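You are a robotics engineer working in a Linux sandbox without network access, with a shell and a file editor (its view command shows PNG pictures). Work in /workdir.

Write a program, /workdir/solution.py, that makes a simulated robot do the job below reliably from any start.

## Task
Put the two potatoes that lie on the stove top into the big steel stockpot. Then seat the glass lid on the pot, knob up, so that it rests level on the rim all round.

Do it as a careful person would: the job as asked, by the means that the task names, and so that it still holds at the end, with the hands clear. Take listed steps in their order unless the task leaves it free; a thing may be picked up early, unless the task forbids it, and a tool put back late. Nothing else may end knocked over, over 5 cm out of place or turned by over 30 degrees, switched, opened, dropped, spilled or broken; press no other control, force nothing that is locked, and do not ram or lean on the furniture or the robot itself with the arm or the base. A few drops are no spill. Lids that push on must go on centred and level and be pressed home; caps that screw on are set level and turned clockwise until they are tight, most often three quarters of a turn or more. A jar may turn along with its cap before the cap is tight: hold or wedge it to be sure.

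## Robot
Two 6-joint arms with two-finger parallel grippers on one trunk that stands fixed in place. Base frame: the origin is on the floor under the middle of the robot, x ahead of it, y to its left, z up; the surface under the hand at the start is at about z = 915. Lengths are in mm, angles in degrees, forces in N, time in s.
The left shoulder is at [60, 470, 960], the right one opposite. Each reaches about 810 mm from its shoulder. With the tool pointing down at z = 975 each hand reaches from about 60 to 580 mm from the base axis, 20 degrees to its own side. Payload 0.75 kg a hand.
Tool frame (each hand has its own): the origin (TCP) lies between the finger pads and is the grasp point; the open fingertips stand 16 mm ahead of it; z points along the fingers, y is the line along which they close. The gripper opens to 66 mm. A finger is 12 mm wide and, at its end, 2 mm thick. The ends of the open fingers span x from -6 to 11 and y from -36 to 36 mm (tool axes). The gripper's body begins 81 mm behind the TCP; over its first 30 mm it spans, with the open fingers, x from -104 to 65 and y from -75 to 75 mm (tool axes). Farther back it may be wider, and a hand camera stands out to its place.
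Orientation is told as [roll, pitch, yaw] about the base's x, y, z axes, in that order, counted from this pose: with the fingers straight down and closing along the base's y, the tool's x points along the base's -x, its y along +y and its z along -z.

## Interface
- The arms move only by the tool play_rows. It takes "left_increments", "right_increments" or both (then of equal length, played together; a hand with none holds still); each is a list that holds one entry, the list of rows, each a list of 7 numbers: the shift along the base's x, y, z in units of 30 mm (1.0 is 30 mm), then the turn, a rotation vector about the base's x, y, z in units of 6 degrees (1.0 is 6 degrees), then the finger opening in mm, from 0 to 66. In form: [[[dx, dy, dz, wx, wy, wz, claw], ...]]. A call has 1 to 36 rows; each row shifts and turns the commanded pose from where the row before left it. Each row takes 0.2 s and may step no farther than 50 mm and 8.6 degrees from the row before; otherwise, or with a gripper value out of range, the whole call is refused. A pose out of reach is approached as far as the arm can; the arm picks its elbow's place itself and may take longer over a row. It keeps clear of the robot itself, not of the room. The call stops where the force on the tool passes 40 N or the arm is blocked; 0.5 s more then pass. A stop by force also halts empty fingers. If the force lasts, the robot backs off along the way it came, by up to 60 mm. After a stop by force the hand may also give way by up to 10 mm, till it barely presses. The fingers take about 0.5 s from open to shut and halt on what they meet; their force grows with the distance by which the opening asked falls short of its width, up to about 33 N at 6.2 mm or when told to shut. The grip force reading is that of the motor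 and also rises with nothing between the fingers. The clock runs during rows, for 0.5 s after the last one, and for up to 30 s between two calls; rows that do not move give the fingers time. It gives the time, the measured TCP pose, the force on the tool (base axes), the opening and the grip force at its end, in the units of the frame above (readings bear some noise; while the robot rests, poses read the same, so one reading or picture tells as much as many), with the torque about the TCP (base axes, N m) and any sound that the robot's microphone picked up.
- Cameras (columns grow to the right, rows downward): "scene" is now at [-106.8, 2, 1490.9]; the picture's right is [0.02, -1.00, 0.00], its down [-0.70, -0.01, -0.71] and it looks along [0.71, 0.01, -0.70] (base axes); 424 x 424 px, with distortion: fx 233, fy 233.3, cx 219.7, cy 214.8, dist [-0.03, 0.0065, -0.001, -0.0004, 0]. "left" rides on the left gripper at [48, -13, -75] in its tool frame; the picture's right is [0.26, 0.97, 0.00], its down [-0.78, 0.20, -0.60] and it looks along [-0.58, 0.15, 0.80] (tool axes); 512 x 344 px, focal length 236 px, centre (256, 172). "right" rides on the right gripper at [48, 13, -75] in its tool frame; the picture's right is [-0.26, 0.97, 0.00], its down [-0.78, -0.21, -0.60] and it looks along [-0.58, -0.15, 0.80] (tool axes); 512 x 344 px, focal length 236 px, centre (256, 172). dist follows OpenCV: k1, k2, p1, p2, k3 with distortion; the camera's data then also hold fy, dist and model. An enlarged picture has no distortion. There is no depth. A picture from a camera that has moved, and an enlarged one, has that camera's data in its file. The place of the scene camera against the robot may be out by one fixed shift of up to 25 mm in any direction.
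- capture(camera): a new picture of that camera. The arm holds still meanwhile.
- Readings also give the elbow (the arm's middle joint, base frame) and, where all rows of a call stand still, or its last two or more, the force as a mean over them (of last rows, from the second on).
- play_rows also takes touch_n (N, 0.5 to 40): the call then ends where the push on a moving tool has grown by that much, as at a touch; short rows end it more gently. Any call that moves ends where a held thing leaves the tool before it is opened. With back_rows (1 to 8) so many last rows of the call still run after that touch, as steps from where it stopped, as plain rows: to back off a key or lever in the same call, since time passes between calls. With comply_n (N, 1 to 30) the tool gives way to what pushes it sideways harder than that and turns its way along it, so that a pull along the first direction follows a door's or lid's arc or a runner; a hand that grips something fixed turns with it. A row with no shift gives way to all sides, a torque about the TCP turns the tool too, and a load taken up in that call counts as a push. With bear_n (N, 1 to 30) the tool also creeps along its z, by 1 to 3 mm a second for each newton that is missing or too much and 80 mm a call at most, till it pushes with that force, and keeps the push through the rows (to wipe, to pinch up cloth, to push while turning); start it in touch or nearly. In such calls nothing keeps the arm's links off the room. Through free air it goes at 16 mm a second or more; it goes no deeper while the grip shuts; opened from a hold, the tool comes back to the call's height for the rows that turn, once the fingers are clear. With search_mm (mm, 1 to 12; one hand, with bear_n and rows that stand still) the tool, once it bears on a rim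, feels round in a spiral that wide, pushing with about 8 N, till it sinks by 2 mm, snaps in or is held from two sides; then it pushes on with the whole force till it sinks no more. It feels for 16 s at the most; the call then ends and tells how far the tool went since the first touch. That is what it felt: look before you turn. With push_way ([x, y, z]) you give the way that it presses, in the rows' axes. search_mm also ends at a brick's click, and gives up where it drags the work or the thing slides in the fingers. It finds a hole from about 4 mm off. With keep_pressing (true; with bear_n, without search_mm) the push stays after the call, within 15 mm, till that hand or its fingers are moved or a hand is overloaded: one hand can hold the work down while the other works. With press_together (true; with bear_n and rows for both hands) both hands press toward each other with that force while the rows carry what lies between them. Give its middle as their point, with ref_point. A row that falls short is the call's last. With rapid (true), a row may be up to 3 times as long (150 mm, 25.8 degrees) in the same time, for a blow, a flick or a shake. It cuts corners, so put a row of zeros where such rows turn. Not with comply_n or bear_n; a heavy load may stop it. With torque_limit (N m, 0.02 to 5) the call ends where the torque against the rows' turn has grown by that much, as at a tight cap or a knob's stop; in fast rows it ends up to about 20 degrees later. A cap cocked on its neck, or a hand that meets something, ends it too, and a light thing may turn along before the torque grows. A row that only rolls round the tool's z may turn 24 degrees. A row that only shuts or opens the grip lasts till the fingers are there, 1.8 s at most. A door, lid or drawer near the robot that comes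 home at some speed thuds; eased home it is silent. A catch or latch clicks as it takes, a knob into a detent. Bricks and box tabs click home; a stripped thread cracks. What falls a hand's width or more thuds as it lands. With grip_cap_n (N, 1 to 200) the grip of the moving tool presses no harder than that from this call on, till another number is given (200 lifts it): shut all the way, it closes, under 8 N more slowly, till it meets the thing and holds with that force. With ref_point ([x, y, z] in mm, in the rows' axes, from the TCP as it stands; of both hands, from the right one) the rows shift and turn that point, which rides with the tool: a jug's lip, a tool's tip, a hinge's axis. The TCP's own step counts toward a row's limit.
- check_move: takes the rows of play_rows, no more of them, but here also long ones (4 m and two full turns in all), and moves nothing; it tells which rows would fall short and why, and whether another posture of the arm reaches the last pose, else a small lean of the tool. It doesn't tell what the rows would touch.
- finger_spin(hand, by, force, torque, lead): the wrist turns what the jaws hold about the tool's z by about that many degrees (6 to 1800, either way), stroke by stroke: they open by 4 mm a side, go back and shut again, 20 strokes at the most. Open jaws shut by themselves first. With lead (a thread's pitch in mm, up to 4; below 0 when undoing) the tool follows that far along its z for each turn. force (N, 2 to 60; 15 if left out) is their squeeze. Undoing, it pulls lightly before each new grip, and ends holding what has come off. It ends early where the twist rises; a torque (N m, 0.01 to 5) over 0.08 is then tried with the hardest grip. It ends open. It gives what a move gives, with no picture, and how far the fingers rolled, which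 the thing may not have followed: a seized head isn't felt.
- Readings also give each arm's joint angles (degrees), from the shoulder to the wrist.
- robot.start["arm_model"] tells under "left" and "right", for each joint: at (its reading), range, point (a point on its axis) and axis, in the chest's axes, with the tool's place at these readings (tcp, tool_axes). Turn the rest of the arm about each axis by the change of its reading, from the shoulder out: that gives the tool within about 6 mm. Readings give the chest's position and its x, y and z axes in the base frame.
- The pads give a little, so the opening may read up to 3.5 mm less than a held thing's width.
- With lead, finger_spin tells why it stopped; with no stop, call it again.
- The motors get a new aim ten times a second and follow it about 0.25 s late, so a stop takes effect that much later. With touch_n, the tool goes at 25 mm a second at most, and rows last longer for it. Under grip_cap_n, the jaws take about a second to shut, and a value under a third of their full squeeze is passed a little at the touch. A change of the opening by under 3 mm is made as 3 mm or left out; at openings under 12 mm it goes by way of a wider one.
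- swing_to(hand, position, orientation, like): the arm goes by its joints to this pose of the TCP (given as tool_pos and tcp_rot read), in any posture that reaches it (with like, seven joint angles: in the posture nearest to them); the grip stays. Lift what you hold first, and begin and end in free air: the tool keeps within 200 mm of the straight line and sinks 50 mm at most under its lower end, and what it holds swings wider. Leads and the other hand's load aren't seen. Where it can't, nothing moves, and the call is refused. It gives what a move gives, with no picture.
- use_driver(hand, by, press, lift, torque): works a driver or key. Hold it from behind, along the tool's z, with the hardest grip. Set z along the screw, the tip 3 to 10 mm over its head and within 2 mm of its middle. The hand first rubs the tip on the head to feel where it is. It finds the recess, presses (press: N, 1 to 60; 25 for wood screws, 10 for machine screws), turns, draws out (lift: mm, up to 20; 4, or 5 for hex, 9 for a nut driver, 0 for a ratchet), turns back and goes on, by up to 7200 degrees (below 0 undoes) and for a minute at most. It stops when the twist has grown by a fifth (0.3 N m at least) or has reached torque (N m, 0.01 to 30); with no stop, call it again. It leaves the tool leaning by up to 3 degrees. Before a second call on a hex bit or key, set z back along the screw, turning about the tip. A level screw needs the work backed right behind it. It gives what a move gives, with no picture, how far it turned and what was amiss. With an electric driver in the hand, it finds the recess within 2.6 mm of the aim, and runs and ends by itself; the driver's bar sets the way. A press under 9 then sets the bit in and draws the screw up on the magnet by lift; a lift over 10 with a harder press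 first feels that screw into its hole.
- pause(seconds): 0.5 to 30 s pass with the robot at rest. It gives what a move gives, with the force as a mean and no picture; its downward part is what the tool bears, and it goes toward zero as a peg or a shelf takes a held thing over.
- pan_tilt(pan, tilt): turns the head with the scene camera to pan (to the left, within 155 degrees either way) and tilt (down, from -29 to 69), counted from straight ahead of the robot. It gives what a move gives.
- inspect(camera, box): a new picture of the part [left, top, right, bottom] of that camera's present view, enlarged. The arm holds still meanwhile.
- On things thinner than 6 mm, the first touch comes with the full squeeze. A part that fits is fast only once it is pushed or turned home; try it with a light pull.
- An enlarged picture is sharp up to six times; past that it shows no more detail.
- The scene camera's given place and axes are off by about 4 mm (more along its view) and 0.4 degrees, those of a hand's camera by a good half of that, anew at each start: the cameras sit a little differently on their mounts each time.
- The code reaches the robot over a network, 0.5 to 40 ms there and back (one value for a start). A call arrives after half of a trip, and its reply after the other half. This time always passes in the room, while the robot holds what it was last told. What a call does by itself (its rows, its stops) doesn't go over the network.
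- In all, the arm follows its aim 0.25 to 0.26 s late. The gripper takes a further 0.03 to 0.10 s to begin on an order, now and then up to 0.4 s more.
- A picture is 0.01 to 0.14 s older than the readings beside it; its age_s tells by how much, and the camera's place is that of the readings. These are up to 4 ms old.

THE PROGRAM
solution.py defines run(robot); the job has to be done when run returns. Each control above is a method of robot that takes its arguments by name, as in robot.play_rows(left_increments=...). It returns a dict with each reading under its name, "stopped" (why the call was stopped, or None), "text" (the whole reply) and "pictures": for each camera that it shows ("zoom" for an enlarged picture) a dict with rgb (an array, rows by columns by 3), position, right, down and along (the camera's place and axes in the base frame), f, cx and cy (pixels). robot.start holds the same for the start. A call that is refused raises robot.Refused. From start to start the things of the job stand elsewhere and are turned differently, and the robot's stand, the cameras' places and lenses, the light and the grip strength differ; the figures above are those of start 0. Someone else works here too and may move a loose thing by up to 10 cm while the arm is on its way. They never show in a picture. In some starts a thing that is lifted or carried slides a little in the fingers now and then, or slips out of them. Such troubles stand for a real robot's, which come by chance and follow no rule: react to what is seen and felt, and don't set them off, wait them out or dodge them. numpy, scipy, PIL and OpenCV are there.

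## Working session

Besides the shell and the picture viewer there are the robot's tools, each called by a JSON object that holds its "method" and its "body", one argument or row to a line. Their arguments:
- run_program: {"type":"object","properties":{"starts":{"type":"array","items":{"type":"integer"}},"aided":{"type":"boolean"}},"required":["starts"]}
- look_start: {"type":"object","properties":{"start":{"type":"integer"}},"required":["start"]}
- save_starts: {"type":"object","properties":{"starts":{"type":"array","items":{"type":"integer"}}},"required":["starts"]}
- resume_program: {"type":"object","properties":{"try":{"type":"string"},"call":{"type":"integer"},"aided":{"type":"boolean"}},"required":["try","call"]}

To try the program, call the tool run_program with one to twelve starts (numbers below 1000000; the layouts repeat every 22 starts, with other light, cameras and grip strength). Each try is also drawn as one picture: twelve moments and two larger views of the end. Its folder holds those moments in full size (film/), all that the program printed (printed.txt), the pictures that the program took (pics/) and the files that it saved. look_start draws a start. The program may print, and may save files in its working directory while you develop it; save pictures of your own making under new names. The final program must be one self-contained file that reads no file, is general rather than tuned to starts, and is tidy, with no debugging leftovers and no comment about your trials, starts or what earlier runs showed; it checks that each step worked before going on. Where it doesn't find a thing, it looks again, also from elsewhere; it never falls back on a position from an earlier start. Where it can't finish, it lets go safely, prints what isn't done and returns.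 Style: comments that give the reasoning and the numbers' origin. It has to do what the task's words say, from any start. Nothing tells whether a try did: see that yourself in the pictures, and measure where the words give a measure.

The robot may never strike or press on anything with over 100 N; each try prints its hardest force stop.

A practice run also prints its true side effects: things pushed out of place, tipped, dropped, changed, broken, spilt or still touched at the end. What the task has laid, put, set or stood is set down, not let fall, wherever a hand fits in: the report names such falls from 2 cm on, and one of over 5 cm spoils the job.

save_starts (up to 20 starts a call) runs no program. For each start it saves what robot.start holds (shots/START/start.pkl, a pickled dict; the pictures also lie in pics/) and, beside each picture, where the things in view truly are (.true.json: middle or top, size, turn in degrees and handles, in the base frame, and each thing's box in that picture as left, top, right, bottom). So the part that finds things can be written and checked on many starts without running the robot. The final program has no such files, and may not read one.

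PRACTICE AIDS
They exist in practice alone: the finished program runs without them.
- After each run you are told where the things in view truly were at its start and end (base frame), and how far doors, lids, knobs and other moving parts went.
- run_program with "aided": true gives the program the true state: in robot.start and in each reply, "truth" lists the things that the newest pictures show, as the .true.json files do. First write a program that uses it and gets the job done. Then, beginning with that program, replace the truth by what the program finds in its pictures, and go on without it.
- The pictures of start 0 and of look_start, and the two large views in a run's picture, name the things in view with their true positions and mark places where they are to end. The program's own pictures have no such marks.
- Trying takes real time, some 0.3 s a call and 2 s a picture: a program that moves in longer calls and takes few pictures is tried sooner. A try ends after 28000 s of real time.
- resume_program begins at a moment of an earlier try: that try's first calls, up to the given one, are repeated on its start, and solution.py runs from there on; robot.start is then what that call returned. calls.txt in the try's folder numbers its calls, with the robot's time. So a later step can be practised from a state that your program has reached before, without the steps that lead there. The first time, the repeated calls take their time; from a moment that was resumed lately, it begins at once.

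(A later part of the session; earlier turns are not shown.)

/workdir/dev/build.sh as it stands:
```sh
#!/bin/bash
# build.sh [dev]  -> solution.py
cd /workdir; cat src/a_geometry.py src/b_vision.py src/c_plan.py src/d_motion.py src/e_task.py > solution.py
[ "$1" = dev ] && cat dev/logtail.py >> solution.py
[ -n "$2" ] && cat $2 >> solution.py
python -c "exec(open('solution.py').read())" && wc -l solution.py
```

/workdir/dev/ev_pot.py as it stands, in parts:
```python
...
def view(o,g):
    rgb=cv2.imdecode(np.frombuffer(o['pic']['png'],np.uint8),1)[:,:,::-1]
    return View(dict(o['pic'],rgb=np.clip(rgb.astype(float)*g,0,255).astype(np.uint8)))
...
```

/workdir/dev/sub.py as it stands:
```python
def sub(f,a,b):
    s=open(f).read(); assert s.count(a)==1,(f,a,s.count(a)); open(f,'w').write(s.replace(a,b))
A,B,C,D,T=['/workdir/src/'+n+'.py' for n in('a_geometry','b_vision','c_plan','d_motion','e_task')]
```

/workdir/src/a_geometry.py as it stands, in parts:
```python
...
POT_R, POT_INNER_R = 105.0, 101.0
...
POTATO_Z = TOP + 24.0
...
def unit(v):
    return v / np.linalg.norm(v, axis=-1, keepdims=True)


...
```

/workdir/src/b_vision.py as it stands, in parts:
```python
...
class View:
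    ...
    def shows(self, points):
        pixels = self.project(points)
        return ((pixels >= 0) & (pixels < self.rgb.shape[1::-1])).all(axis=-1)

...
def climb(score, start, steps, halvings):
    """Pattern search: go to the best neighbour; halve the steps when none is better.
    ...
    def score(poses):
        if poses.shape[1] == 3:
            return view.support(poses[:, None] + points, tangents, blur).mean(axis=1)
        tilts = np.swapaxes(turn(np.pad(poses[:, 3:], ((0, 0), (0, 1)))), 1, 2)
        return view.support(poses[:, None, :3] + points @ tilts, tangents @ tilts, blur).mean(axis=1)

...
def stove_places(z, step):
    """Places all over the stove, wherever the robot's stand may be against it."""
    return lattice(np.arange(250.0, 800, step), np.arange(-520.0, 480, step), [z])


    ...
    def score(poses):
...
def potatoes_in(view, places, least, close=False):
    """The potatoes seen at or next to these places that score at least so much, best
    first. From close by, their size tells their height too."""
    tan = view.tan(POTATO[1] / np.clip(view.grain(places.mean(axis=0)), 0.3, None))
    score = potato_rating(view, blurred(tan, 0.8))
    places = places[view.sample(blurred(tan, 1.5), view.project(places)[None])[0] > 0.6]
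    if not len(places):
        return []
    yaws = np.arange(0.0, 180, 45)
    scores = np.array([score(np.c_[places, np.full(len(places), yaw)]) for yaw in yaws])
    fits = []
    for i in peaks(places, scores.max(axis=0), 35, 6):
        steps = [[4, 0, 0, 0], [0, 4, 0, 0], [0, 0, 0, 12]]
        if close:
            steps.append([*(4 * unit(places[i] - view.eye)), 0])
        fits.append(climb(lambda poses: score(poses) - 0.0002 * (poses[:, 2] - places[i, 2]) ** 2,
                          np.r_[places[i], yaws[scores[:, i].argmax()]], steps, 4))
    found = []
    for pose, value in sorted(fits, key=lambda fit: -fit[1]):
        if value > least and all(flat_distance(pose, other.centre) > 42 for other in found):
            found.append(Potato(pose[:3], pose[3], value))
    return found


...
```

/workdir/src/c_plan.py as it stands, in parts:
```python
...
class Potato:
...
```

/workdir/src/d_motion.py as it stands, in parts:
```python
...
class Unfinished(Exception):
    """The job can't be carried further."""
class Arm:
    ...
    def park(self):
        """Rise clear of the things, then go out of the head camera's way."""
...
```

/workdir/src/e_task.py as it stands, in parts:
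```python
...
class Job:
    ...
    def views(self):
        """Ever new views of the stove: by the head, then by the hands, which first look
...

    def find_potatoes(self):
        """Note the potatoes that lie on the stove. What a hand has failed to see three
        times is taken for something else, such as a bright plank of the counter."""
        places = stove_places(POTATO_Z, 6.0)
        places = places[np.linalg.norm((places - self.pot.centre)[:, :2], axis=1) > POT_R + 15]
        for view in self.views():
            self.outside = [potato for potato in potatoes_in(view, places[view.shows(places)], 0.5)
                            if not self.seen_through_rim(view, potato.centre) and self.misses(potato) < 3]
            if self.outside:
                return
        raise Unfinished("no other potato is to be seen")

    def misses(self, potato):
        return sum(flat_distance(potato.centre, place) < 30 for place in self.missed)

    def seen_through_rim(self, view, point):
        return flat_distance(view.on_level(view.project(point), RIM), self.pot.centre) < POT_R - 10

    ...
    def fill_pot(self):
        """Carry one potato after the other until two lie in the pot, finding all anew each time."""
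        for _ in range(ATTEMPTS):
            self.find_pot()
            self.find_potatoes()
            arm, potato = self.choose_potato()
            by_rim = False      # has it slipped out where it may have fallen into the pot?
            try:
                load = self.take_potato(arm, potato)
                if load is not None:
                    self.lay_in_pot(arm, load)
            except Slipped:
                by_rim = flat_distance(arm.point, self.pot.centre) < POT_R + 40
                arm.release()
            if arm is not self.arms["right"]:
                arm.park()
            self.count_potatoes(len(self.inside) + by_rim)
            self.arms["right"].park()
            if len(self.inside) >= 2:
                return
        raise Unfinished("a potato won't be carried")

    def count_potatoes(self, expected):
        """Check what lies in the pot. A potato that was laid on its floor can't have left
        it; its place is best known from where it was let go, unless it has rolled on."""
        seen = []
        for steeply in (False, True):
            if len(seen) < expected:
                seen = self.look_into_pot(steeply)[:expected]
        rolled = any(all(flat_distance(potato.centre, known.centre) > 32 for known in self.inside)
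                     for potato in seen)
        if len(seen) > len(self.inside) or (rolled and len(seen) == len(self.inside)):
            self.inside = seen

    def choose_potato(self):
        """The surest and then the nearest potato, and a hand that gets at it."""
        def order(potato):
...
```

View /workdir/start0/pics/000_scene.png

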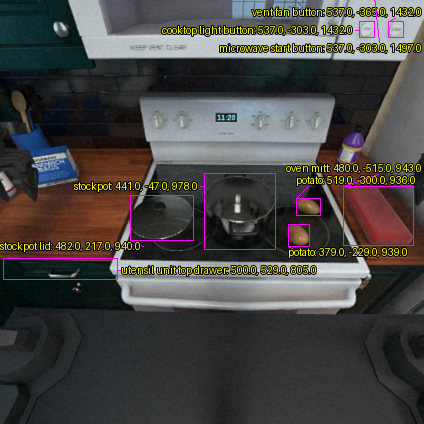

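```bash
cd /workdir; python - <<'E'
import glob,re,numpy as np
zs=[]
for f in sorted(glob.glob('runs/0[124]*/trace.txt')):
    L=open(f).read().split('\n')
    last=None
    for l in L:
        if 'potatoes_in' in l and 'Potato(' in l:
            m=re.search(r'Potato\(\[([^\]]*)\]',l); last=[float(x) for x in m.group(1).split()]
        if ' grip True' in l and last is not None and float(l.split()[-1])>44:
            zs.append((last[2],f)); last=None
z=np.array([a for a,b in zs]); print(len(z),np.percentile(z,[0,1,5,25,50,75,95,99,100]))
print(sorted(zs)[:8])
E
ls runs/041_start5017; grep -n "take_potato" -A40 runs/041_start5017/trace.txt | cut -c1-220 | head -80
```

```text
245 [924.2   927.5   929.8   934.    936.9   939.2   942.84  944.468 945.8  ]
[(924.2, 'runs/021_start4024/trace.txt'), (927.1, 'runs/021_start4019/trace.txt'), (927.5, 'runs/014_start15/trace.txt'), (927.5, 'runs/023_start15/trace.txt'), (927.9, 'runs/018_start15/trace.txt'), (928.0, 'runs/019_start15/trace.txt'), (928.1, 'runs/013_start4/trace.txt'), (928.1, 'runs/018_start5/trace.txt')]
calls.txt
film
film.png
log.pkl
pics
printed.txt
solution.py
trace.txt
10:   8    2.1 > take_potato (, right, Potato([ 363. -152.  939.] 20 0.82))
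11-   8    2.1  plan_pick = ([ 334.6 -162.1 1110.     8.8   -4.8  -28.8], [ 362.3 -152.2  942.9    8.9   -4.5  -26.9])
12-   9    6.0  reach r [ 334.6 -162.1 1110.     8.8   -4.8  -28.8] -> None off [-0.2  0.1 -1.2] op 66.1
13-  10    6.0  potatoes_in = (Potato([ 362.  -151.5  939. ] 15 0.94))
14-  11    6.0  potatoes_in = (Potato([ 375.1 -143.6  935.4] 22 0.77))
15-  11    6.0  align (, [13.1  7.9 -3.6])= None
16-  11    6.0  plan_pick = ([ 331.9 -161.5 1110.    13.5   -6.6  -26.1], [ 374.1 -144.   939.2   13.7   -6.   -23.6])
17-  13    7.9  reach r [ 331.9 -161.5 1110.    13.5   -6.6  -26.1] -> None off [-0.6 -0.6  0.2] op 66.1
18-  14    9.6  reach r [ 353.  -152.7 1024.6   13.6   -6.3  -24.8] -> None off [-1.2  0.6  0.4] op 66.1
19-  15    9.6  potatoes_in = (Potato([ 376.6 -147.2  936.2] 18 0.73))
20-  16   11.0  reach r [ 365.5 -151.8  980.9   13.7   -6.   -23.7] -> None off [-0.1 -0.4 -1. ] op 66.1
21-  17   11.0  potatoes_in = (Potato([ 380.4 -149.6  935.8] 27 0.79))
22-  19   12.5  reach r [ 369.3 -154.2  980.6   13.8   -5.9  -23.1] -> None off [ 0.2 -1.5 -0.7] op 66.1
23-  20   12.5  potatoes_in = (Potato([ 387.4 -147.9  931.9] 28 0.77))
24-  22   14.0  reach r [ 376.3 -152.5  977.6   13.8   -5.8  -22.7] -> None off [ 1.1  0.1 -0.6] op 66.1
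25-  23   14.0  potatoes_in = (Potato([ 397.5 -146.9  923.5] 40 0.71))
26-  24   14.7  reach r [ 386.4 -151.5  971.2   13.9   -5.6  -21.8] -> None off [ 0.  -0.4 -0.3] op 66.1
27-  25   14.7  potatoes_in = (Potato([ 398.3 -146.3  923.1] 42 0.69))
28-  29   18.9  [stopped] stopped in row 1 (right hand):
29-  30   19.7  set_command span 449 [ 396.1 -146.2  934.7]
30-  30   19.7  reach r [ 397.3 -146.7  926.9   14.    -5.4  -21.3] -> None off [-1.2  0.5  7.8] op 66.1
31-  31   19.7  potatoes_in = (Potato([ 394.8 -148.8  933.5] 45 0.68))
32-  32   20.6  release = None
33-  33   23.8  reach r [ 351.6 -166.7 1110.    13.7   -6.   -23.6] -> None off [-2.1 -1.4  2. ] op 66.1
34-  33   23.8 > count_potatoes (, 0)
35-  35   25.2 reach r [ 349.5 -168.1 1130.    14.    -6.   -23.6] -> None off [ 3.2  3.7 -2.3] op 66.1
36-  36   28.5 reach r [ 250. -400. 1170.    0.    0.    0.] -> None off [-0.3 -1.3 -1.3] op 66.1
37-  36   28.5 > find_pot ()
38-  38   28.5  fit_pot = (Pot([ 591.3  -30.2 1040.1] 178), 0.80)
39-  38   28.5  fit_level = ([ 591.6  -30.3 1040. ], 0.75)
40-  38   28.5 > find_potatoes ()
41-  39   28.5  potatoes_in = (Potato([ 375.5 -144.5  939. ] 200 0.82), Potato([ 584. -248.  939.] 76 0.79))
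42-  39   28.5 plan_pick = ([ 347.1 -154.6 1110.     8.8   -4.7  -28.2], [ 374.8 -144.7  942.9    9.    -4.5  -26.4])
43:  39   28.5 > take_potato (, right, Potato([ 375.5 -144.5  939. ] 200 0.82))
44-  39   28.5  plan_pick = ([ 347.1 -154.6 1110.     8.8   -4.7  -28.2], [ 374.8 -144.7  942.9    9.    -4.5  -26.4])
45-  40   32.4  reach r [ 347.1 -154.6 1110.     8.8   -4.7  -28.2] -> None off [ 0.9 -0.6  1.2] op 66.1
46-  41   32.4  potatoes_in = (Potato([ 375.  -143.5  939. ] 15 0.94))
47-  42   32.4  potatoes_in = (Potato([ 384.1 -154.3  936.2] 246 0.61))
48-  42   32.4  align (, [  9.1 -10.8  -2.8])= None
49-  42   32.4  plan_pick = ([ 365.2 -196.8 1110.    13.7    6.1   24.2], [ 383.7 -155.2  940.1   13.9    5.6   21.8])
50-  43   36.4  reach r [ 365.2 -196.8 1110.    13.7    6.1   24.2] -> None off [0.2 0.4 2.7] op 66.1
51-  44   38.3  reach r [ 374.4 -176.  1025.    13.8    5.9   23. ] -> None off [-0.4 -0.4  1.8] op 66.1
52-  45   38.3  potatoes_in = (Potato([ 385.1 -140.1  928.6] 38 0.69))
53-  46   39.6  reach r [ 380.2 -151.1  975.1   14.     5.4   21.1] -> None off [-0.4 -1.2 -1.1] op 66.1
54-  47   39.6  potatoes_in = (Potato([ 382.5 -141.5  933.7] 18 0.73))
55-  48   41.2  reach r [ 382.  -142.5  937.6   14.     5.3   20.5] -> None off [0.9 0.4 1. ] op 66.1
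56-  49   41.2      TRUTH P[378, -157, 939] P[590, -261, 936] POT[593, -43, 978] LID[458, 262, 940]
57-  49   41.2  potatoes_in = (Potato([ 373.8 -152.5  941.4] 22 0.73))
58-  50   42.6  grip True 56.3
59-  50   42.6  align (, [-1.6 12.7 -2.5])= None
60-  51   45.7  reach r [ 354.9 -195.  1110.    13.8    5.9   23. ] -> None off [ 0.2 -0.3 -5.6] op 56.3
61:  51   45.7 take_potato = ..
62-  51   45.7 > lay_in_pot (, right, ..)
63-  51   45.7  plan_drop = ([ 579.1 -273.7 1088.2   23.5    1.3    2.8], [ 577.4 -276.6  943.7   20.6    1.3    2.8])
64-  52   49.5  [stopped] stopped in row 12 (right hand): the held thing left the tool; the comm
65-  53   50.2  set_command span 558 [ 556.3 -265.2 1089.4]
66-  53   50.2  SLIPPED in reach
67-  53   50.2  SLIPPED in lay_in_pot
68-  54   51.6 release = None
69-  54   51.6 > count_potatoes (, 0)
70-  55   52.5 reach r [ 556.2 -265.2 1130.    22.4    1.8    4.5] -> None off [-1.2 -0.1 -0.9] op 66.1
71-  56   55.4 reach r [ 250. -400. 1170.    0.    0.    0.] -> None off [-1.  -0.5  0.1] op 66.1
72-  56   55.4 > find_pot ()
73-  57   55.4      TRUTH P[714, -150, 939] P[590, -261, 936] POT[593, -43, 978] LID[458, 262, 940]
74-  58   55.4  fit_pot = (Pot([ 599.2  -27.8 1039.8] 178), 0.81)
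75-  58   55.4  fit_level = ([ 599.   -27.8 1040. ], 0.75)
76-  58   55.4 > find_potatoes ()
77-  59   55.4  potatoes_in = (Potato([ 592.  -246.5  939. ] 74 0.79))
78-  59   55.4 plan_pick = ([ 559.9 -302.2 1110.    15.4   13.6   55.8], [ 591.3 -247.7  942.7   16.4   12.5   51.7])
79:  59   55.4 > take_potato (, right, Potato([ 592.  -246.5  939. ] 74 0.79))
80-  59   55.4  plan_pick = ([ 559.9 -302.2 1110.    15.4   13.6   55.8], [ 591.3 -247.7  942.7   16.4   12.5   51.7])
81-  60   59.5  reach r [ 559.9 -302.2 1110.    15.4   13.6   55.8] -> None off [1.1 0.7 1.8] op 66.1
82-  61   59.5  potatoes_in = (Potato([ 592.5 -245.5  939. ] 74 0.92))
83-  62   59.5  potatoes_in = (Potato([ 593.7 -255.5  939.8] -102 0.71))
84-  62   59.5  align (, [  1.2 -10.    0.8])= None
85-  62   59.5  plan_pick = ([ 562.5 -330.3 1110.    15.7   20.    63.6], [ 593.  -257.1  943.4   17.8   18.2   57.3])
86-  63   61.0  reach r [ 562.5 -330.3 1110.    15.7   20.    63.6] -> None off [-0.5 -0.3  2.5] op 66.1
87-  66   64.4  reach r [ 577.8 -293.7 1026.7   16.8   19.1   60.5] -> None off [-0.4  1.6  1. ] op 66.1
88-  67   64.4  potatoes_in = (Potato([ 591.7 -260.1  941.4] 74 0.91))
89-  69   66.5  reach r [ 583.7 -279.3  984.6   17.2   18.8   59.2] -> None off [-0.4  0.5 -0.4] op 66.1
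```

```bash
cd /workdir; cat dev/ev_pot.py; cat dev/sh_run.py; cat dev/rl.py
```

```text
import sys,pickle
from multiprocessing import Pool
for f in 'a_geometry b_vision c_plan'.split(): exec(open(f'src/{f}.py').read())
C=pickle.load(open('dev/cache/potato.pkl','rb'))
def view(o,g):
    rgb=cv2.imdecode(np.frombuffer(o['pic']['png'],np.uint8),1)[:,:,::-1]
    return View(dict(o['pic'],rgb=np.clip(rgb.astype(float)*g,0,255).astype(np.uint8)))
def one(a):
    i,g=a; o=C[i]; r=potatoes_in(view(o,g),o['places'].astype(float),o['least'],o['close'])
    res=[]
    for c,yaw,s in o['ref']:
        if min(flat_distance(c,t) for t in o['T'])>45: continue
        q=min(r,key=lambda q:flat_distance(q.centre,c),default=None)
        res.append(None if q is None or flat_distance(q.centre,c)>25 else (flat_distance(q.centre,c),abs(q.centre[2]-c[2]),abs((q.yaw-yaw+90)%180-90),q.score))
    v=view(o,1)
    if o['kind']=='wide': r=[q for q in r if flat_distance(q.centre,o['pot'])>120 and flat_distance(v.on_level(v.project(q.centre),RIM),o['pot'])>95]
    ph=sum(min(flat_distance(q.centre,t) for t in o['T'])>45 for q in r)
    return i,res,ph
if __name__=='__main__':
  step=int(sys.argv[1])
  with Pool(2) as P:
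    for g in map(float,sys.argv[2:]):
        R=P.map(one,[(i,g) for i in range(0,len(C),step)])
        for kind in('wide','head','far','mid','near','inpot'):
            X=[r for r in R if C[r[0]]['kind']==kind]; a=[x for r in X for x in r[1]]; ok=np.array([x for x in a if x]).reshape(-1,4)
            pc=lambda k,q:np.percentile(ok[:,k],q).round(2 if k==3 else 1) if len(ok) else ''
            print(g,kind.ljust(5),'n',len(a),'missed',len(a)-len(ok),'phantom',sum(r[2] for r in X),'xy',pc(0,[50,90,100]),'z',pc(1,[50,90,100]),'yaw',pc(2,[50,90]),'score',pc(3,[0,10,50]), [r[0] for r in X if r[2] or None in r[1] or any(x and x[0]>6 for x in r[1])][:5])
import sys,pickle
exec(open('dev/rl.py').read())
for f in 'a_geometry b_vision c_plan'.split(): exec(open(f'src/{f}.py').read())
np.set_printoptions(precision=1,suppress=True,linewidth=200)
L=[it for it in loadlog(sys.argv[1]) if it['kind']=='pic' and it['cam']=='right' and not it['zoom'] and it['tag'] in('take_potato','sight')]
print(len(L)); ims=[]
for k in map(int,sys.argv[2:]):
    it=L[k]; v=View(it['pic']); tcp=np.array(it['read']['right_tool_pos'])
    tr=min((t for t in it['truth'] if t['name']=='potato'),key=lambda t:flat_distance(t['centre'],tcp)); c=np.array(tr['centre']); pl=disc(c,30,5.)
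    r=potatoes_in(v,pl,0.35,True); t=v.tan(POTATO[1]/v.grain(c)); print(k,tcp,c,[(q.centre-c,round(q.yaw),round(q.score,2)) for q in r])
    im=v.rgb.astype(np.uint8).copy(); m=np.dstack([t*255]*3).astype(np.uint8)
    w=unit(np.random.default_rng(0).standard_normal((2000,3)))*POTATO
    for q in r:
        h=cv2.convexHull(v.project(q.centre+w@q.axes().T).astype(np.int32))
        for x in(im,m): cv2.polylines(x,[h],True,(0,90,255),1)
    ims.append(np.vstack([x[:270,80:440] for x in(im,m)]))
cv2.imwrite('dev/v.png',np.hstack(ims)[:,:,::-1])
import pickle,sys,glob,cv2,numpy as np
def loadlog(d):
    L=pickle.load(open(d+'/log.pkl','rb'))
    for it in L:
        if it['kind']=='pic':
            p=it['pic']; p['rgb']=cv2.imdecode(np.frombuffer(p.pop('png'),np.uint8),1)[:,:,::-1].copy()
    return L
```

```bash
cd /workdir; python dev/ev_pot.py 3 1 3 2>&1 | cut -c1-200; python - <<'E'
exec(open('dev/sub.py').read())
sub(B,"""        if close:
            steps.append([*(4 * unit(places[i] - view.eye)), 0])
        fits.append(climb(lambda poses: score(poses) - 0.0002 * (poses[:, 2] - places[i, 2]) ** 2,
""","""        usual = places[i, 2]
        if close:
            steps.append([*(4 * unit(places[i] - view.eye)), 0])
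            usual = POTATO_Z
        fits.append(climb(lambda poses: score(poses) - 0.0002 * (poses[:, 2] - usual) ** 2,
""")
E
python dev/ev_pot.py 3 1 3 2>&1 | cut -c1-200
```

```text
1.0 wide  n 119 missed 0 phantom 0 xy [0. 0. 0.] z [0. 0. 0.] yaw [0. 0.] score [0.52 0.6  0.79] []
1.0 head  n 21 missed 0 phantom 0 xy [0. 0. 0.] z [0. 0. 0.] yaw [0. 0.] score [0.84 0.9  0.93] []
1.0 far   n 22 missed 0 phantom 0 xy [0.  0.5 0.9] z [0.  1.4 1.9] yaw [0.  1.4] score [0.72 0.75 0.85] []
1.0 mid   n 52 missed 0 phantom 0 xy [0.  0.  7.7] z [ 0.   0.  11.2] yaw [0. 0.] score [0.72 0.87 0.93] [42]
1.0 near  n 24 missed 0 phantom 0 xy [0.  0.3 2. ] z [0.  0.3 0.9] yaw [0.  1.5] score [0.77 0.79 0.91] []
1.0 inpot n 48 missed 0 phantom 0 xy [0.  0.  0.7] z [0. 0. 0.] yaw [0. 0.] score [0.51 0.61 0.72] []
3.0 wide  n 119 missed 24 phantom 12 xy [ 3.4  6.5 12.5] z [0. 0. 0.] yaw [ 9.  19.5] score [0.5  0.52 0.63] [36, 54, 72, 93, 111]
3.0 head  n 21 missed 1 phantom 0 xy [1.4 2.6 2.9] z [0. 0. 0.] yaw [3.  4.7] score [0.66 0.73 0.89] [594]
3.0 far   n 22 missed 3 phantom 0 xy [1.6 3.5 8. ] z [3.2 7.4 8. ] yaw [4.5 6.3] score [0.51 0.57 0.79] [153, 396, 456, 474]
3.0 mid   n 52 missed 2 phantom 0 xy [1.2 2.5 5.7] z [1.6 3.7 9.6] yaw [1.5 4.7] score [0.53 0.61 0.8 ] [42, 645]
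3.0 near  n 24 missed 0 phantom 0 xy [1.6 6.4 9.8] z [1.3 4.5 7.9] yaw [ 4.5 11.5] score [0.58 0.65 0.76] [222, 381, 648]
3.0 inpot n 48 missed 21 phantom 0 xy [ 1.8  8.3 20.2] z [0. 0. 0.] yaw [ 3. 24.] score [0.46 0.48 0.53] [15, 27, 45, 63, 120]
1.0 wide  n 119 missed 0 phantom 0 xy [0. 0. 0.] z [0. 0. 0.] yaw [0. 0.] score [0.52 0.6  0.79] []
1.0 head  n 21 missed 0 phantom 0 xy [0. 0. 0.] z [0. 0. 0.] yaw [0. 0.] score [0.84 0.9  0.93] []
1.0 far   n 22 missed 0 phantom 0 xy [0.2 0.8 1.3] z [0.4 1.6 1.9] yaw [0.  1.5] score [0.72 0.75 0.85] []
1.0 mid   n 52 missed 0 phantom 0 xy [0.  0.4 7.7] z [ 0.   0.6 11.2] yaw [0. 0.] score [0.72 0.88 0.93] [42]
1.0 near  n 24 missed 0 phantom 0 xy [0.  0.3 2. ] z [0.  0.5 0.9] yaw [0.  1.5] score [0.77 0.79 0.91] []
1.0 inpot n 48 missed 0 phantom 0 xy [0.  0.  0.7] z [0. 0. 0.] yaw [0. 0.] score [0.51 0.61 0.72] []
3.0 wide  n 119 missed 24 phantom 12 xy [ 3.4  6.5 12.5] z [0. 0. 0.] yaw [ 9.  19.5] score [0.5  0.52 0.63] [36, 54, 72, 93, 111]
3.0 head  n 21 missed 1 phantom 0 xy [1.4 2.6 2.9] z [0. 0. 0.] yaw [3.  4.7] score [0.66 0.73 0.89] [594]
3.0 far   n 22 missed 3 phantom 0 xy [1.6 3.9 8. ] z [3.5 7.9 8.2] yaw [4.5 6.3] score [0.51 0.57 0.81] [153, 396, 456, 474]
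3.0 mid   n 52 missed 2 phantom 0 xy [1.3 2.8 5.3] z [1.7 3.8 9.6] yaw [1.5 6. ] score [0.53 0.61 0.8 ] [42, 645]
3.0 near  n 24 missed 0 phantom 0 xy [1.6 6.4 9.8] z [1.3 4.5 7.9] yaw [ 4.5 11.5] score [0.58 0.64 0.76] [222, 381, 648]
3.0 inpot n 48 missed 21 phantom 0 xy [ 1.8  8.3 20.2] z [0. 0. 0.] yaw [ 3. 24.] score [0.46 0.48 0.53] [15, 27, 45, 63, 120]
```

```bash
cd /workdir; python - <<'E'
exec(open('dev/sub.py').read())
sub(B,"""        usual = places[i, 2]
        if close:
            steps.append([*(4 * unit(places[i] - view.eye)), 0])
            usual = POTATO_Z
        fits.append(climb(lambda poses: score(poses) - 0.0002 * (poses[:, 2] - usual) ** 2,
""","""        if close:
            steps.append([*(4 * unit(places[i] - view.eye)), 0])
        fits.append(climb(lambda poses: score(poses) - 0.0002 * (poses[:, 2] - POTATO_Z) ** 2,
""")
sub(T,'''    def find_potatoes(self):
        """Note the potatoes that lie on the stove. What a hand has failed to see three
        times is taken for something else, such as a bright plank of the counter."""
        places = stove_places(POTATO_Z, 6.0)
        places = places[np.linalg.norm((places - self.pot.centre)[:, :2], axis=1) > POT_R + 15]
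        for view in self.views():
            self.outside = [potato for potato in potatoes_in(view, places[view.shows(places)], 0.5)
                            if not self.seen_through_rim(view, potato.centre) and self.misses(potato) < 3]
            if self.outside:
                return
        raise Unfinished("no other potato is to be seen")
''','''    def on_stove(self, view, least):
        """The potatoes that the view shows outside the pot. What a hand has failed to see
        three times is taken for something else, such as a bright plank of the counter."""
        places = stove_places(POTATO_Z, 6.0)
        places = places[np.linalg.norm((places - self.pot.centre)[:, :2], axis=1) > POT_R + 15]
        return [potato for potato in potatoes_in(view, places[view.shows(places)], least)
                if not self.seen_through_rim(view, potato.centre) and self.misses(potato) < 3]

    def find_potatoes(self):
        for view in self.views():
            self.outside = self.on_stove(view, 0.5)
            if self.outside:
                return
        raise Unfinished("no other potato is to be seen")
''')
sub(T,'''            self.count_potatoes(len(self.inside) + by_rim)
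            self.arms["right"].park()
            if len(self.inside) >= 2:
                return
''','''            seen = self.count_potatoes(min(len(self.inside) + by_rim, 2))
            self.arms["right"].park()
            # The wall or glare may hide a laid potato; it must then at least be gone from the stove.
            if seen == 2 or (len(self.inside) >= 2 and not self.on_stove(next(self.views()), 0.65)):
                return
''')
sub(T,'''        """Check what lies in the pot. A potato that was laid on its floor can't have left
        it; its place is best known from where it was let go, unless it has rolled on."""''','''        """How many of the expected potatoes show in the pot. The place of each is best
        known from where it was let go, unless it has rolled on.""" '''.rstrip())
sub(T,'''            self.inside = seen

''','''            self.inside = seen
        return len(seen)

''')
E
dev/build.sh dev
```

```text
1473 solution.py
```

{"method": "run_program", "body": {
  "starts": [5017,5022,4007,2008,6008,4009,1,3,6,5,16],
  "aided": true
}}

```text
start 5017: the program ran to its end; ended at 204 s after 167 calls; force stops 0; side effects: none; picture: runs/042_start5017/film.png
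truly, at the start (base frame, mm): potato middle [590.0, -261.0, 936.0], turned -98.0 degrees; stockpot middle [593.0, -43.0, 978.0], turned -1.0 degrees; potato middle [377.0, -157.0, 939.0], turned -151.0 degrees; stockpot lid middle [458.0, 262.0, 940.0], turned 153.0 degrees; oven mitt middle [530.0, -465.0, 943.0]; vent fan button middle [587.0, -315.0, 1432.0], slid to -0.0 (shut 0.0, open 3.0); utensil unit top drawer middle [550.0, 579.0, 805.0], slid to 0.0 (shut 0.0, open 400.0)
truly, at the end (base frame, mm): stockpot middle [593.0, -43.0, 978.0], turned -1.0 degrees; stockpot lid middle [592.0, -42.0, 1065.0], turned 137.0 degrees; oven mitt middle [530.0, -465.0, 943.0]; vent fan button middle [587.0, -315.0, 1432.0], slid to -0.0 (shut 0.0, open 3.0)
truly, parts that move: vent fan button slides from 0 (shut) to 3 (open) mm: -0 at the start, -0 to -0 on the way, -0 at the end; utensil unit top drawer slides from 0 (shut) to 400 (open) mm: 0 at the start, 0 to 0 on the way, 0 at the end; cooktop light button slides from 0 (shut) to 3 (open) mm: -0 at the start, -0 to -0 on the way, -0 at the end; oven door turns from 0 (shut) to 88 (open) degrees: -0 at the start, -0 to -0 on the way, -0 at the end; oven knob turns from 0 (shut) to 300 (open) degrees: 0 at the start, 0 to 0 on the way, 0 at the end; back right burner knob turns from 0 (shut) to 270 (open) degrees: 0 at the start, 0 to 0 on the way, 0 at the end; front right burner knob turns from 0 (shut) to 270 (open) degrees: 0 at the start, 0 to 0 on the way, 0 at the end; back left burner knob turns from 0 (shut) to 270 (open) degrees: 0 at the start, 0 to 0 on the way, 0 at the end

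start 5022: the program ran to its end; ended at 204 s after 193 calls; force stops 0; side effects: none; picture: runs/042_start5022/film.png
truly, at the start (base frame, mm): potato middle [660.0, -302.0, 936.0], turned 47.0 degrees; stockpot middle [569.0, -30.0, 978.0], turned 90.0 degrees; potato middle [485.0, -268.0, 939.0], turned 150.0 degrees; stockpot lid middle [570.0, 266.0, 940.0], turned 104.0 degrees; oven mitt middle [630.0, -465.0, 943.0]
truly, at the end (base frame, mm): stockpot middle [569.0, -30.0, 978.0], turned 90.0 degrees; stockpot lid middle [567.0, -30.0, 1065.0], turned 71.0 degrees; oven mitt middle [630.0, -465.0, 943.0]
truly, parts that move: cooktop light button slides from 0 (shut) to 3 (open) mm: -0 at the start, -0 to -0 on the way, -0 at the end; vent fan button slides from 0 (shut) to 3 (open) mm: -0 at the start, -0 to -0 on the way, -0 at the end; oven knob turns from 0 (shut) to 300 (open) degrees: 0 at the start, 0 to 0 on the way, 0 at the end; back right burner knob turns from 0 (shut) to 270 (open) degrees: 0 at the start, 0 to 0 on the way, 0 at the end; back left burner knob turns from 0 (shut) to 270 (open) degrees: 0 at the start, 0 to 0 on the way, 0 at the end; microwave turntable turns from 0 (shut) to 360 (open) degrees: 0 at the start, 0 to 0 on the way, 0 at the end; front right burner knob turns from 0 (shut) to 270 (open) degrees: 0 at the start, 0 to 0 on the way, 0 at the end; oven door turns from 0 (shut) to 88 (open) degrees: -0 at the start, -0 to -0 on the way, -0 at the end

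start 4007: the program ran to its end; ended at 171 s after 162 calls; force stops 0; side effects: none; picture: runs/042_start4007/film.png
truly, at the start (base frame, mm): potato middle [412.0, -304.0, 936.0], turned -103.0 degrees; stockpot middle [594.0, -50.0, 978.0], turned 176.0 degrees; potato middle [305.0, -229.0, 939.0], turned -120.0 degrees; stockpot lid middle [524.0, 208.0, 940.0], turned -172.0 degrees; oven mitt middle [480.0, -515.0, 943.0]; vent fan button middle [537.0, -365.0, 1432.0], slid to -0.0 (shut 0.0, open 3.0); cooktop light button middle [537.0, -303.0, 1432.0], slid to -0.0 (shut 0.0, open 3.0); utensil unit top drawer middle [500.0, 529.0, 805.0], slid to 0.0 (shut 0.0, open 400.0); microwave stop button middle [537.0, -365.0, 1497.0], slid to -0.0 (shut 0.0, open 3.0); microwave start button middle [537.0, -303.0, 1497.0], slid to -0.0 (shut 0.0, open 3.0)
truly, at the end (base frame, mm): stockpot middle [594.0, -50.0, 978.0], turned 176.0 degrees; stockpot lid middle [593.0, -50.0, 1065.0], turned 172.0 degrees; oven mitt middle [480.0, -515.0, 943.0]; vent fan button middle [537.0, -365.0, 1432.0], slid to -0.0 (shut 0.0, open 3.0); cooktop light button middle [537.0, -303.0, 1432.0], slid to -0.0 (shut 0.0, open 3.0); microwave stop button middle [537.0, -365.0, 1497.0], slid to -0.0 (shut 0.0, open 3.0); microwave start button middle [537.0, -303.0, 1497.0], slid to -0.0 (shut 0.0, open 3.0)
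truly, parts that move: vent fan button slides from 0 (shut) to 3 (open) mm: -0 at the start, -0 to -0 on the way, -0 at the end; cooktop light button slides from 0 (shut) to 3 (open) mm: -0 at the start, -0 to -0 on the way, -0 at the end; utensil unit top drawer slides from 0 (shut) to 400 (open) mm: 0 at the start, 0 to 0 on the way, 0 at the end; microwave stop button slides from 0 (shut) to 3 (open) mm: -0 at the start, -0 to -0 on the way, -0 at the end; microwave start button slides from 0 (shut) to 3 (open) mm: -0 at the start, -0 to -0 on the way, -0 at the end; oven door turns from 0 (shut) to 88 (open) degrees: -0 at the start, -0 to -0 on the way, -0 at the end; oven knob turns from 0 (shut) to 300 (open) degrees: 0 at the start, 0 to 0 on the way, 0 at the end; back right burner knob turns from 0 (shut) to 270 (open) degrees: 0 at the start, 0 to 0 on the way, 0 at the end

start 2008: the program ran to its end; ended at 216 s after 220 calls; force stops 1, the hardest at 40 N; side effects: none; picture: runs/042_start2008/film.png
truly, at the start (base frame, mm): potato middle [660.0, -302.0, 936.0], turned 47.0 degrees; stockpot middle [569.0, -30.0, 978.0], turned 90.0 degrees; potato middle [485.0, -268.0, 939.0], turned 150.0 degrees; stockpot lid middle [570.0, 266.0, 940.0], turned 104.0 degrees; oven mitt middle [630.0, -465.0, 943.0]
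truly, at the end (base frame, mm): stockpot middle [570.0, -29.0, 978.0], turned 90.0 degrees; stockpot lid middle [571.0, -29.0, 1065.0], turned 70.0 degrees; oven mitt middle [630.0, -465.0, 943.0]
truly, parts that move: vent fan button slides from 0 (shut) to 3 (open) mm: -0 at the start, -0 to -0 on the way, -0 at the end; cooktop light button slides from 0 (shut) to 3 (open) mm: -0 at the start, -0 to -0 on the way, -0 at the end; microwave stop button slides from 0 (shut) to 3 (open) mm: -0 at the start, -0 to -0 on the way, -0 at the end; microwave start button slides from 0 (shut) to 3 (open) mm: -0 at the start, -0 to -0 on the way, -0 at the end; oven knob turns from 0 (shut) to 300 (open) degrees: 0 at the start, 0 to 0 on the way, 0 at the end; back right burner knob turns from 0 (shut) to 270 (open) degrees: 0 at the start, 0 to 0 on the way, 0 at the end; back left burner knob turns from 0 (shut) to 270 (open) degrees: 0 at the start, 0 to 0 on the way, 0 at the end; oven door turns from 0 (shut) to 88 (open) degrees: -0 at the start, -0 to -0 on the way, -0 at the end

start 6008: the program ran to its end; ended at 208 s after 202 calls; force stops 0; side effects: none; picture: runs/042_start6008/film.png
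truly, at the start (base frame, mm): potato middle [542.0, -282.0, 936.0], turned 178.0 degrees; stockpot middle [461.0, -81.0, 978.0], turned 173.0 degrees; potato middle [337.0, -306.0, 939.0], turned 9.0 degrees; stockpot lid middle [518.0, 221.0, 940.0], turned -66.0 degrees; oven mitt middle [480.0, -515.0, 943.0]; vent fan button middle [537.0, -365.0, 1432.0], slid to -0.0 (shut 0.0, open 3.0); cooktop light button middle [537.0, -303.0, 1432.0], slid to -0.0 (shut 0.0, open 3.0); utensil unit top drawer middle [500.0, 529.0, 805.0], slid to 0.0 (shut 0.0, open 400.0); microwave stop button middle [537.0, -365.0, 1497.0], slid to -0.0 (shut 0.0, open 3.0); microwave start button middle [537.0, -303.0, 1497.0], slid to -0.0 (shut 0.0, open 3.0)
truly, at the end (base frame, mm): stockpot middle [461.0, -81.0, 978.0], turned 173.0 degrees; stockpot lid middle [462.0, -82.0, 1065.0], turned -98.0 degrees; oven mitt middle [480.0, -515.0, 943.0]; vent fan button middle [537.0, -365.0, 1432.0], slid to -0.0 (shut 0.0, open 3.0); cooktop light button middle [537.0, -303.0, 1432.0], slid to -0.0 (shut 0.0, open 3.0); microwave stop button middle [537.0, -365.0, 1497.0], slid to -0.0 (shut 0.0, open 3.0); microwave start button middle [537.0, -303.0, 1497.0], slid to -0.0 (shut 0.0, open 3.0)
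truly, parts that move: vent fan button slides from 0 (shut) to 3 (open) mm: -0 at the start, -0 to -0 on the way, -0 at the end; cooktop light button slides from 0 (shut) to 3 (open) mm: -0 at the start, -0 to -0 on the way, -0 at the end; utensil unit top drawer slides from 0 (shut) to 400 (open) mm: 0 at the start, 0 to 0 on the way, 0 at the end; microwave stop button slides from 0 (shut) to 3 (open) mm: -0 at the start, -0 to -0 on the way, -0 at the end; microwave start button slides from 0 (shut) to 3 (open) mm: -0 at the start, -0 to -0 on the way, -0 at the end; oven door turns from 0 (shut) to 88 (open) degrees: -0 at the start, -0 to -0 on the way, -0 at the end; oven knob turns from 0 (shut) to 300 (open) degrees: 0 at the start, 0 to 0 on the way, 0 at the end; back right burner knob turns from 0 (shut) to 270 (open) degrees: 0 at the start, 0 to 0 on the way, 0 at the end

start 4009: the program ran to its end; ended at 177 s after 158 calls; force stops 2, the hardest at 40 N; side effects: none; picture: runs/042_start4009/film.png
truly, at the start (base frame, mm): potato middle [485.0, -324.0, 936.0], turned -88.0 degrees; stockpot middle [491.0, -122.0, 978.0], turned 1.0 degrees; potato middle [331.0, -353.0, 939.0], turned 116.0 degrees; stockpot lid middle [400.0, 210.0, 940.0], turned 76.0 degrees; cooktop light button middle [537.0, -303.0, 1432.0], slid to -0.0 (shut 0.0, open 3.0); vent fan button middle [537.0, -365.0, 1432.0], slid to -0.0 (shut 0.0, open 3.0); oven mitt middle [480.0, -515.0, 943.0]; utensil unit top drawer middle [500.0, 529.0, 805.0], slid to 0.0 (shut 0.0, open 400.0)
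truly, at the end (base frame, mm): stockpot middle [491.0, -122.0, 978.0], turned 1.0 degrees; stockpot lid middle [489.0, -122.0, 1065.0], turned 56.0 degrees; oven mitt middle [480.0, -515.0, 943.0]; vent fan button middle [537.0, -365.0, 1432.0], slid to -0.0 (shut 0.0, open 3.0); cooktop light button middle [537.0, -303.0, 1432.0], slid to -0.0 (shut 0.0, open 3.0); utensil unit top drawer middle [500.0, 529.0, 805.0], slid to 0.0 (shut 0.0, open 400.0)
truly, parts that move: cooktop light button slides from 0 (shut) to 3 (open) mm: -0 at the start, -0 to -0 on the way, -0 at the end; vent fan button slides from 0 (shut) to 3 (open) mm: -0 at the start, -0 to -0 on the way, -0 at the end; utensil unit top drawer slides from 0 (shut) to 400 (open) mm: 0 at the start, 0 to 0 on the way, 0 at the end; oven knob turns from 0 (shut) to 300 (open) degrees: 0 at the start, 0 to 0 on the way, 0 at the end; back right burner knob turns from 0 (shut) to 270 (open) degrees: 0 at the start, 0 to 0 on the way, 0 at the end; front right burner knob turns from 0 (shut) to 270 (open) degrees: 0 at the start, 0 to 0 on the way, 0 at the end; back left burner knob turns from 0 (shut) to 270 (open) degrees: 0 at the start, 0 to 0 on the way, 0 at the end; microwave turntable turns from 0 (shut) to 360 (open) degrees: 0 at the start, 0 to 0 on the way, 0 at the end

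start 1: the program ran to its end; ended at 212 s after 198 calls; force stops 2, the hardest at 40 N; side effects: none; picture: runs/042_start1/film.png
truly, at the start (base frame, mm): potato middle [590.0, -261.0, 936.0], turned -98.0 degrees; stockpot middle [593.0, -43.0, 978.0], turned -1.0 degrees; potato middle [377.0, -157.0, 939.0], turned -151.0 degrees; stockpot lid middle [458.0, 262.0, 940.0], turned 153.0 degrees; oven mitt middle [530.0, -465.0, 943.0]; vent fan button middle [587.0, -315.0, 1432.0], slid to -0.0 (shut 0.0, open 3.0); utensil unit top drawer middle [550.0, 579.0, 805.0], slid to 0.0 (shut 0.0, open 400.0)
truly, at the end (base frame, mm): stockpot middle [593.0, -43.0, 978.0], turned -1.0 degrees; stockpot lid middle [592.0, -43.0, 1065.0], turned 131.0 degrees; oven mitt middle [530.0, -465.0, 943.0]; vent fan button middle [587.0, -315.0, 1432.0], slid to -0.0 (shut 0.0, open 3.0)
truly, parts that move: vent fan button slides from 0 (shut) to 3 (open) mm: -0 at the start, -0 to -0 on the way, -0 at the end; utensil unit top drawer slides from 0 (shut) to 400 (open) mm: 0 at the start, 0 to 0 on the way, 0 at the end; cooktop light button slides from 0 (shut) to 3 (open) mm: -0 at the start, -0 to -0 on the way, -0 at the end; oven door turns from 0 (shut) to 88 (open) degrees: -0 at the start, -0 to -0 on the way, -0 at the end; oven knob turns from 0 (shut) to 300 (open) degrees: 0 at the start, 0 to 0 on the way, 0 at the end; back right burner knob turns from 0 (shut) to 270 (open) degrees: 0 at the start, 0 to 0 on the way, 0 at the end; back left burner knob turns from 0 (shut) to 270 (open) degrees: 0 at the start, 0 to 0 on the way, 0 at the end; front right burner knob turns from 0 (shut) to 270 (open) degrees: 0 at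 the start, 0 to 0 on the way, 0 at the end

start 3: the program ran to its end; ended at 176 s after 170 calls; force stops 2, the hardest at 40 N; side effects: none; picture: runs/042_start3/film.png
truly, at the start (base frame, mm): potato middle [412.0, -304.0, 936.0], turned -103.0 degrees; stockpot middle [594.0, -50.0, 978.0], turned 176.0 degrees; potato middle [305.0, -229.0, 939.0], turned -120.0 degrees; stockpot lid middle [524.0, 208.0, 940.0], turned -172.0 degrees; cooktop light button middle [537.0, -303.0, 1432.0], slid to -0.0 (shut 0.0, open 3.0); vent fan button middle [537.0, -365.0, 1432.0], slid to -0.0 (shut 0.0, open 3.0); microwave start button middle [537.0, -303.0, 1497.0], slid to -0.0 (shut 0.0, open 3.0); microwave stop button middle [537.0, -365.0, 1497.0], slid to -0.0 (shut 0.0, open 3.0); utensil unit top drawer middle [500.0, 529.0, 805.0], slid to 0.0 (shut 0.0, open 400.0)
truly, at the end (base frame, mm): stockpot middle [595.0, -50.0, 978.0], turned 176.0 degrees; stockpot lid middle [596.0, -49.0, 1065.0], turned 171.0 degrees; oven mitt middle [480.0, -515.0, 943.0]; vent fan button middle [537.0, -365.0, 1432.0], slid to -0.0 (shut 0.0, open 3.0); cooktop light button middle [537.0, -303.0, 1432.0], slid to -0.0 (shut 0.0, open 3.0); microwave stop button middle [537.0, -365.0, 1497.0], slid to -0.0 (shut 0.0, open 3.0); microwave start button middle [537.0, -303.0, 1497.0], slid to -0.0 (shut 0.0, open 3.0)
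truly, parts that move: cooktop light button slides from 0 (shut) to 3 (open) mm: -0 at the start, -0 to -0 on the way, -0 at the end; vent fan button slides from 0 (shut) to 3 (open) mm: -0 at the start, -0 to -0 on the way, -0 at the end; microwave start button slides from 0 (shut) to 3 (open) mm: -0 at the start, -0 to -0 on the way, -0 at the end; microwave stop button slides from 0 (shut) to 3 (open) mm: -0 at the start, -0 to -0 on the way, -0 at the end; utensil unit top drawer slides from 0 (shut) to 400 (open) mm: 0 at the start, 0 to 0 on the way, 0 at the end; oven door turns from 0 (shut) to 88 (open) degrees: -0 at the start, -0 to -0 on the way, -0 at the end; oven knob turns from 0 (shut) to 300 (open) degrees: 0 at the start, 0 to 0 on the way, 0 at the end; back left burner knob turns from 0 (shut) to 270 (open) degrees: 0 at the start, 0 to 0 on the way, 0 at the end

start 6: the program ran to its end; ended at 162 s after 149 calls; force stops 0; side effects: none; picture: runs/042_start6/film.png
truly, at the start (base frame, mm): potato middle [660.0, -302.0, 936.0], turned 47.0 degrees; stockpot middle [569.0, -30.0, 978.0], turned 90.0 degrees; potato middle [485.0, -268.0, 939.0], turned 150.0 degrees; stockpot lid middle [570.0, 266.0, 940.0], turned 104.0 degrees; oven mitt middle [630.0, -465.0, 943.0]
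truly, at the end (base frame, mm): stockpot middle [572.0, -30.0, 978.0], turned 90.0 degrees; stockpot lid middle [572.0, -30.0, 1065.0], turned 75.0 degrees; oven mitt middle [630.0, -465.0, 943.0]
truly, parts that move: vent fan button slides from 0 (shut) to 3 (open) mm: -0 at the start, -0 to -0 on the way, -0 at the end; cooktop light button slides from 0 (shut) to 3 (open) mm: -0 at the start, -0 to -0 on the way, -0 at the end; microwave stop button slides from 0 (shut) to 3 (open) mm: -0 at the start, -0 to -0 on the way, -0 at the end; microwave start button slides from 0 (shut) to 3 (open) mm: -0 at the start, -0 to -0 on the way, -0 at the end; oven knob turns from 0 (shut) to 300 (open) degrees: 0 at the start, 0 to 0 on the way, 0 at the end; back right burner knob turns from 0 (shut) to 270 (open) degrees: 0 at the start, 0 to 0 on the way, 0 at the end; back left burner knob turns from 0 (shut) to 270 (open) degrees: 0 at the start, 0 to 0 on the way, 0 at the end; front right burner knob turns from 0 (shut) to 270 (open) degrees: 0 at the start, 0 to 0 on the way, 0 at the end

start 5: the program ran to its end; ended at 168 s after 157 calls; force stops 6, the hardest at 40 N; side effects: none; picture: runs/042_start5/film.png
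truly, at the start (base frame, mm): potato middle [485.0, -324.0, 936.0], turned -88.0 degrees; stockpot middle [491.0, -122.0, 978.0], turned 1.0 degrees; potato middle [331.0, -353.0, 939.0], turned 116.0 degrees; stockpot lid middle [400.0, 210.0, 940.0], turned 76.0 degrees; cooktop light button middle [537.0, -303.0, 1432.0], slid to -0.0 (shut 0.0, open 3.0); vent fan button middle [537.0, -365.0, 1432.0], slid to -0.0 (shut 0.0, open 3.0); microwave start button middle [537.0, -303.0, 1497.0], slid to -0.0 (shut 0.0, open 3.0); microwave stop button middle [537.0, -365.0, 1497.0], slid to -0.0 (shut 0.0, open 3.0); utensil unit top drawer middle [500.0, 529.0, 805.0], slid to 0.0 (shut 0.0, open 400.0); oven mitt middle [480.0, -515.0, 943.0]
truly, at the end (base frame, mm): stockpot middle [491.0, -122.0, 978.0], turned 1.0 degrees; stockpot lid middle [492.0, -123.0, 1065.0], turned 52.0 degrees; oven mitt middle [480.0, -515.0, 943.0]; vent fan button middle [537.0, -365.0, 1432.0], slid to -0.0 (shut 0.0, open 3.0); cooktop light button middle [537.0, -303.0, 1432.0], slid to -0.0 (shut 0.0, open 3.0); microwave stop button middle [537.0, -365.0, 1497.0], slid to -0.0 (shut 0.0, open 3.0); microwave start button middle [537.0, -303.0, 1497.0], slid to -0.0 (shut 0.0, open 3.0); utensil unit top drawer middle [500.0, 529.0, 805.0], slid to 0.0 (shut 0.0, open 400.0)
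truly, parts that move: cooktop light button slides from 0 (shut) to 3 (open) mm: -0 at the start, -0 to -0 on the way, -0 at the end; vent fan button slides from 0 (shut) to 3 (open) mm: -0 at the start, -0 to -0 on the way, -0 at the end; microwave start button slides from 0 (shut) to 3 (open) mm: -0 at the start, -0 to -0 on the way, -0 at the end; microwave stop button slides from 0 (shut) to 3 (open) mm: -0 at the start, -0 to -0 on the way, -0 at the end; utensil unit top drawer slides from 0 (shut) to 400 (open) mm: 0 at the start, 0 to 0 on the way, 0 at the end; oven knob turns from 0 (shut) to 300 (open) degrees: 0 at the start, 0 to 0 on the way, 0 at the end; back right burner knob turns from 0 (shut) to 270 (open) degrees: 0 at the start, 0 to 0 on the way, 0 at the end; front right burner knob turns from 0 (shut) to 270 (open) degrees: 0 at the start, 0 to 0 on the way, 0 at the end

start 16: the program ran to its end; ended at 171 s after 157 calls; force stops 1, the hardest at 40 N; side effects: none; picture: runs/042_start16/film.png
truly, at the start (base frame, mm): potato middle [593.0, -261.0, 936.0], turned 65.0 degrees; stockpot middle [541.0, -30.0, 978.0], turned 90.0 degrees; potato middle [382.0, -158.0, 939.0], turned -179.0 degrees; stockpot lid middle [521.0, 210.0, 940.0], turned 0.0 degrees; oven mitt middle [530.0, -465.0, 943.0]; vent fan button middle [587.0, -315.0, 1432.0], slid to -0.0 (shut 0.0, open 3.0); utensil unit top drawer middle [550.0, 579.0, 805.0], slid to 0.0 (shut 0.0, open 400.0)
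truly, at the end (base frame, mm): stockpot middle [541.0, -30.0, 978.0], turned 90.0 degrees; stockpot lid middle [541.0, -32.0, 1065.0], turned -20.0 degrees; oven mitt middle [530.0, -465.0, 943.0]; vent fan button middle [587.0, -315.0, 1432.0], slid to -0.0 (shut 0.0, open 3.0)
truly, parts that move: vent fan button slides from 0 (shut) to 3 (open) mm: -0 at the start, -0 to -0 on the way, -0 at the end; utensil unit top drawer slides from 0 (shut) to 400 (open) mm: 0 at the start, 0 to 0 on the way, 0 at the end; cooktop light button slides from 0 (shut) to 3 (open) mm: -0 at the start, -0 to -0 on the way, -0 at the end; oven door turns from 0 (shut) to 88 (open) degrees: -0 at the start, -0 to -0 on the way, -0 at the end; oven knob turns from 0 (shut) to 300 (open) degrees: 0 at the start, 0 to 0 on the way, 0 at the end; back right burner knob turns from 0 (shut) to 270 (open) degrees: 0 at the start, 0 to 0 on the way, 0 at the end; back left burner knob turns from 0 (shut) to 270 (open) degrees: 0 at the start, 0 to 0 on the way, 0 at the end; front right burner knob turns from 0 (shut) to 270 (open) degrees: 0 at the start, 0 to 0 on the way, 0 at the end
```

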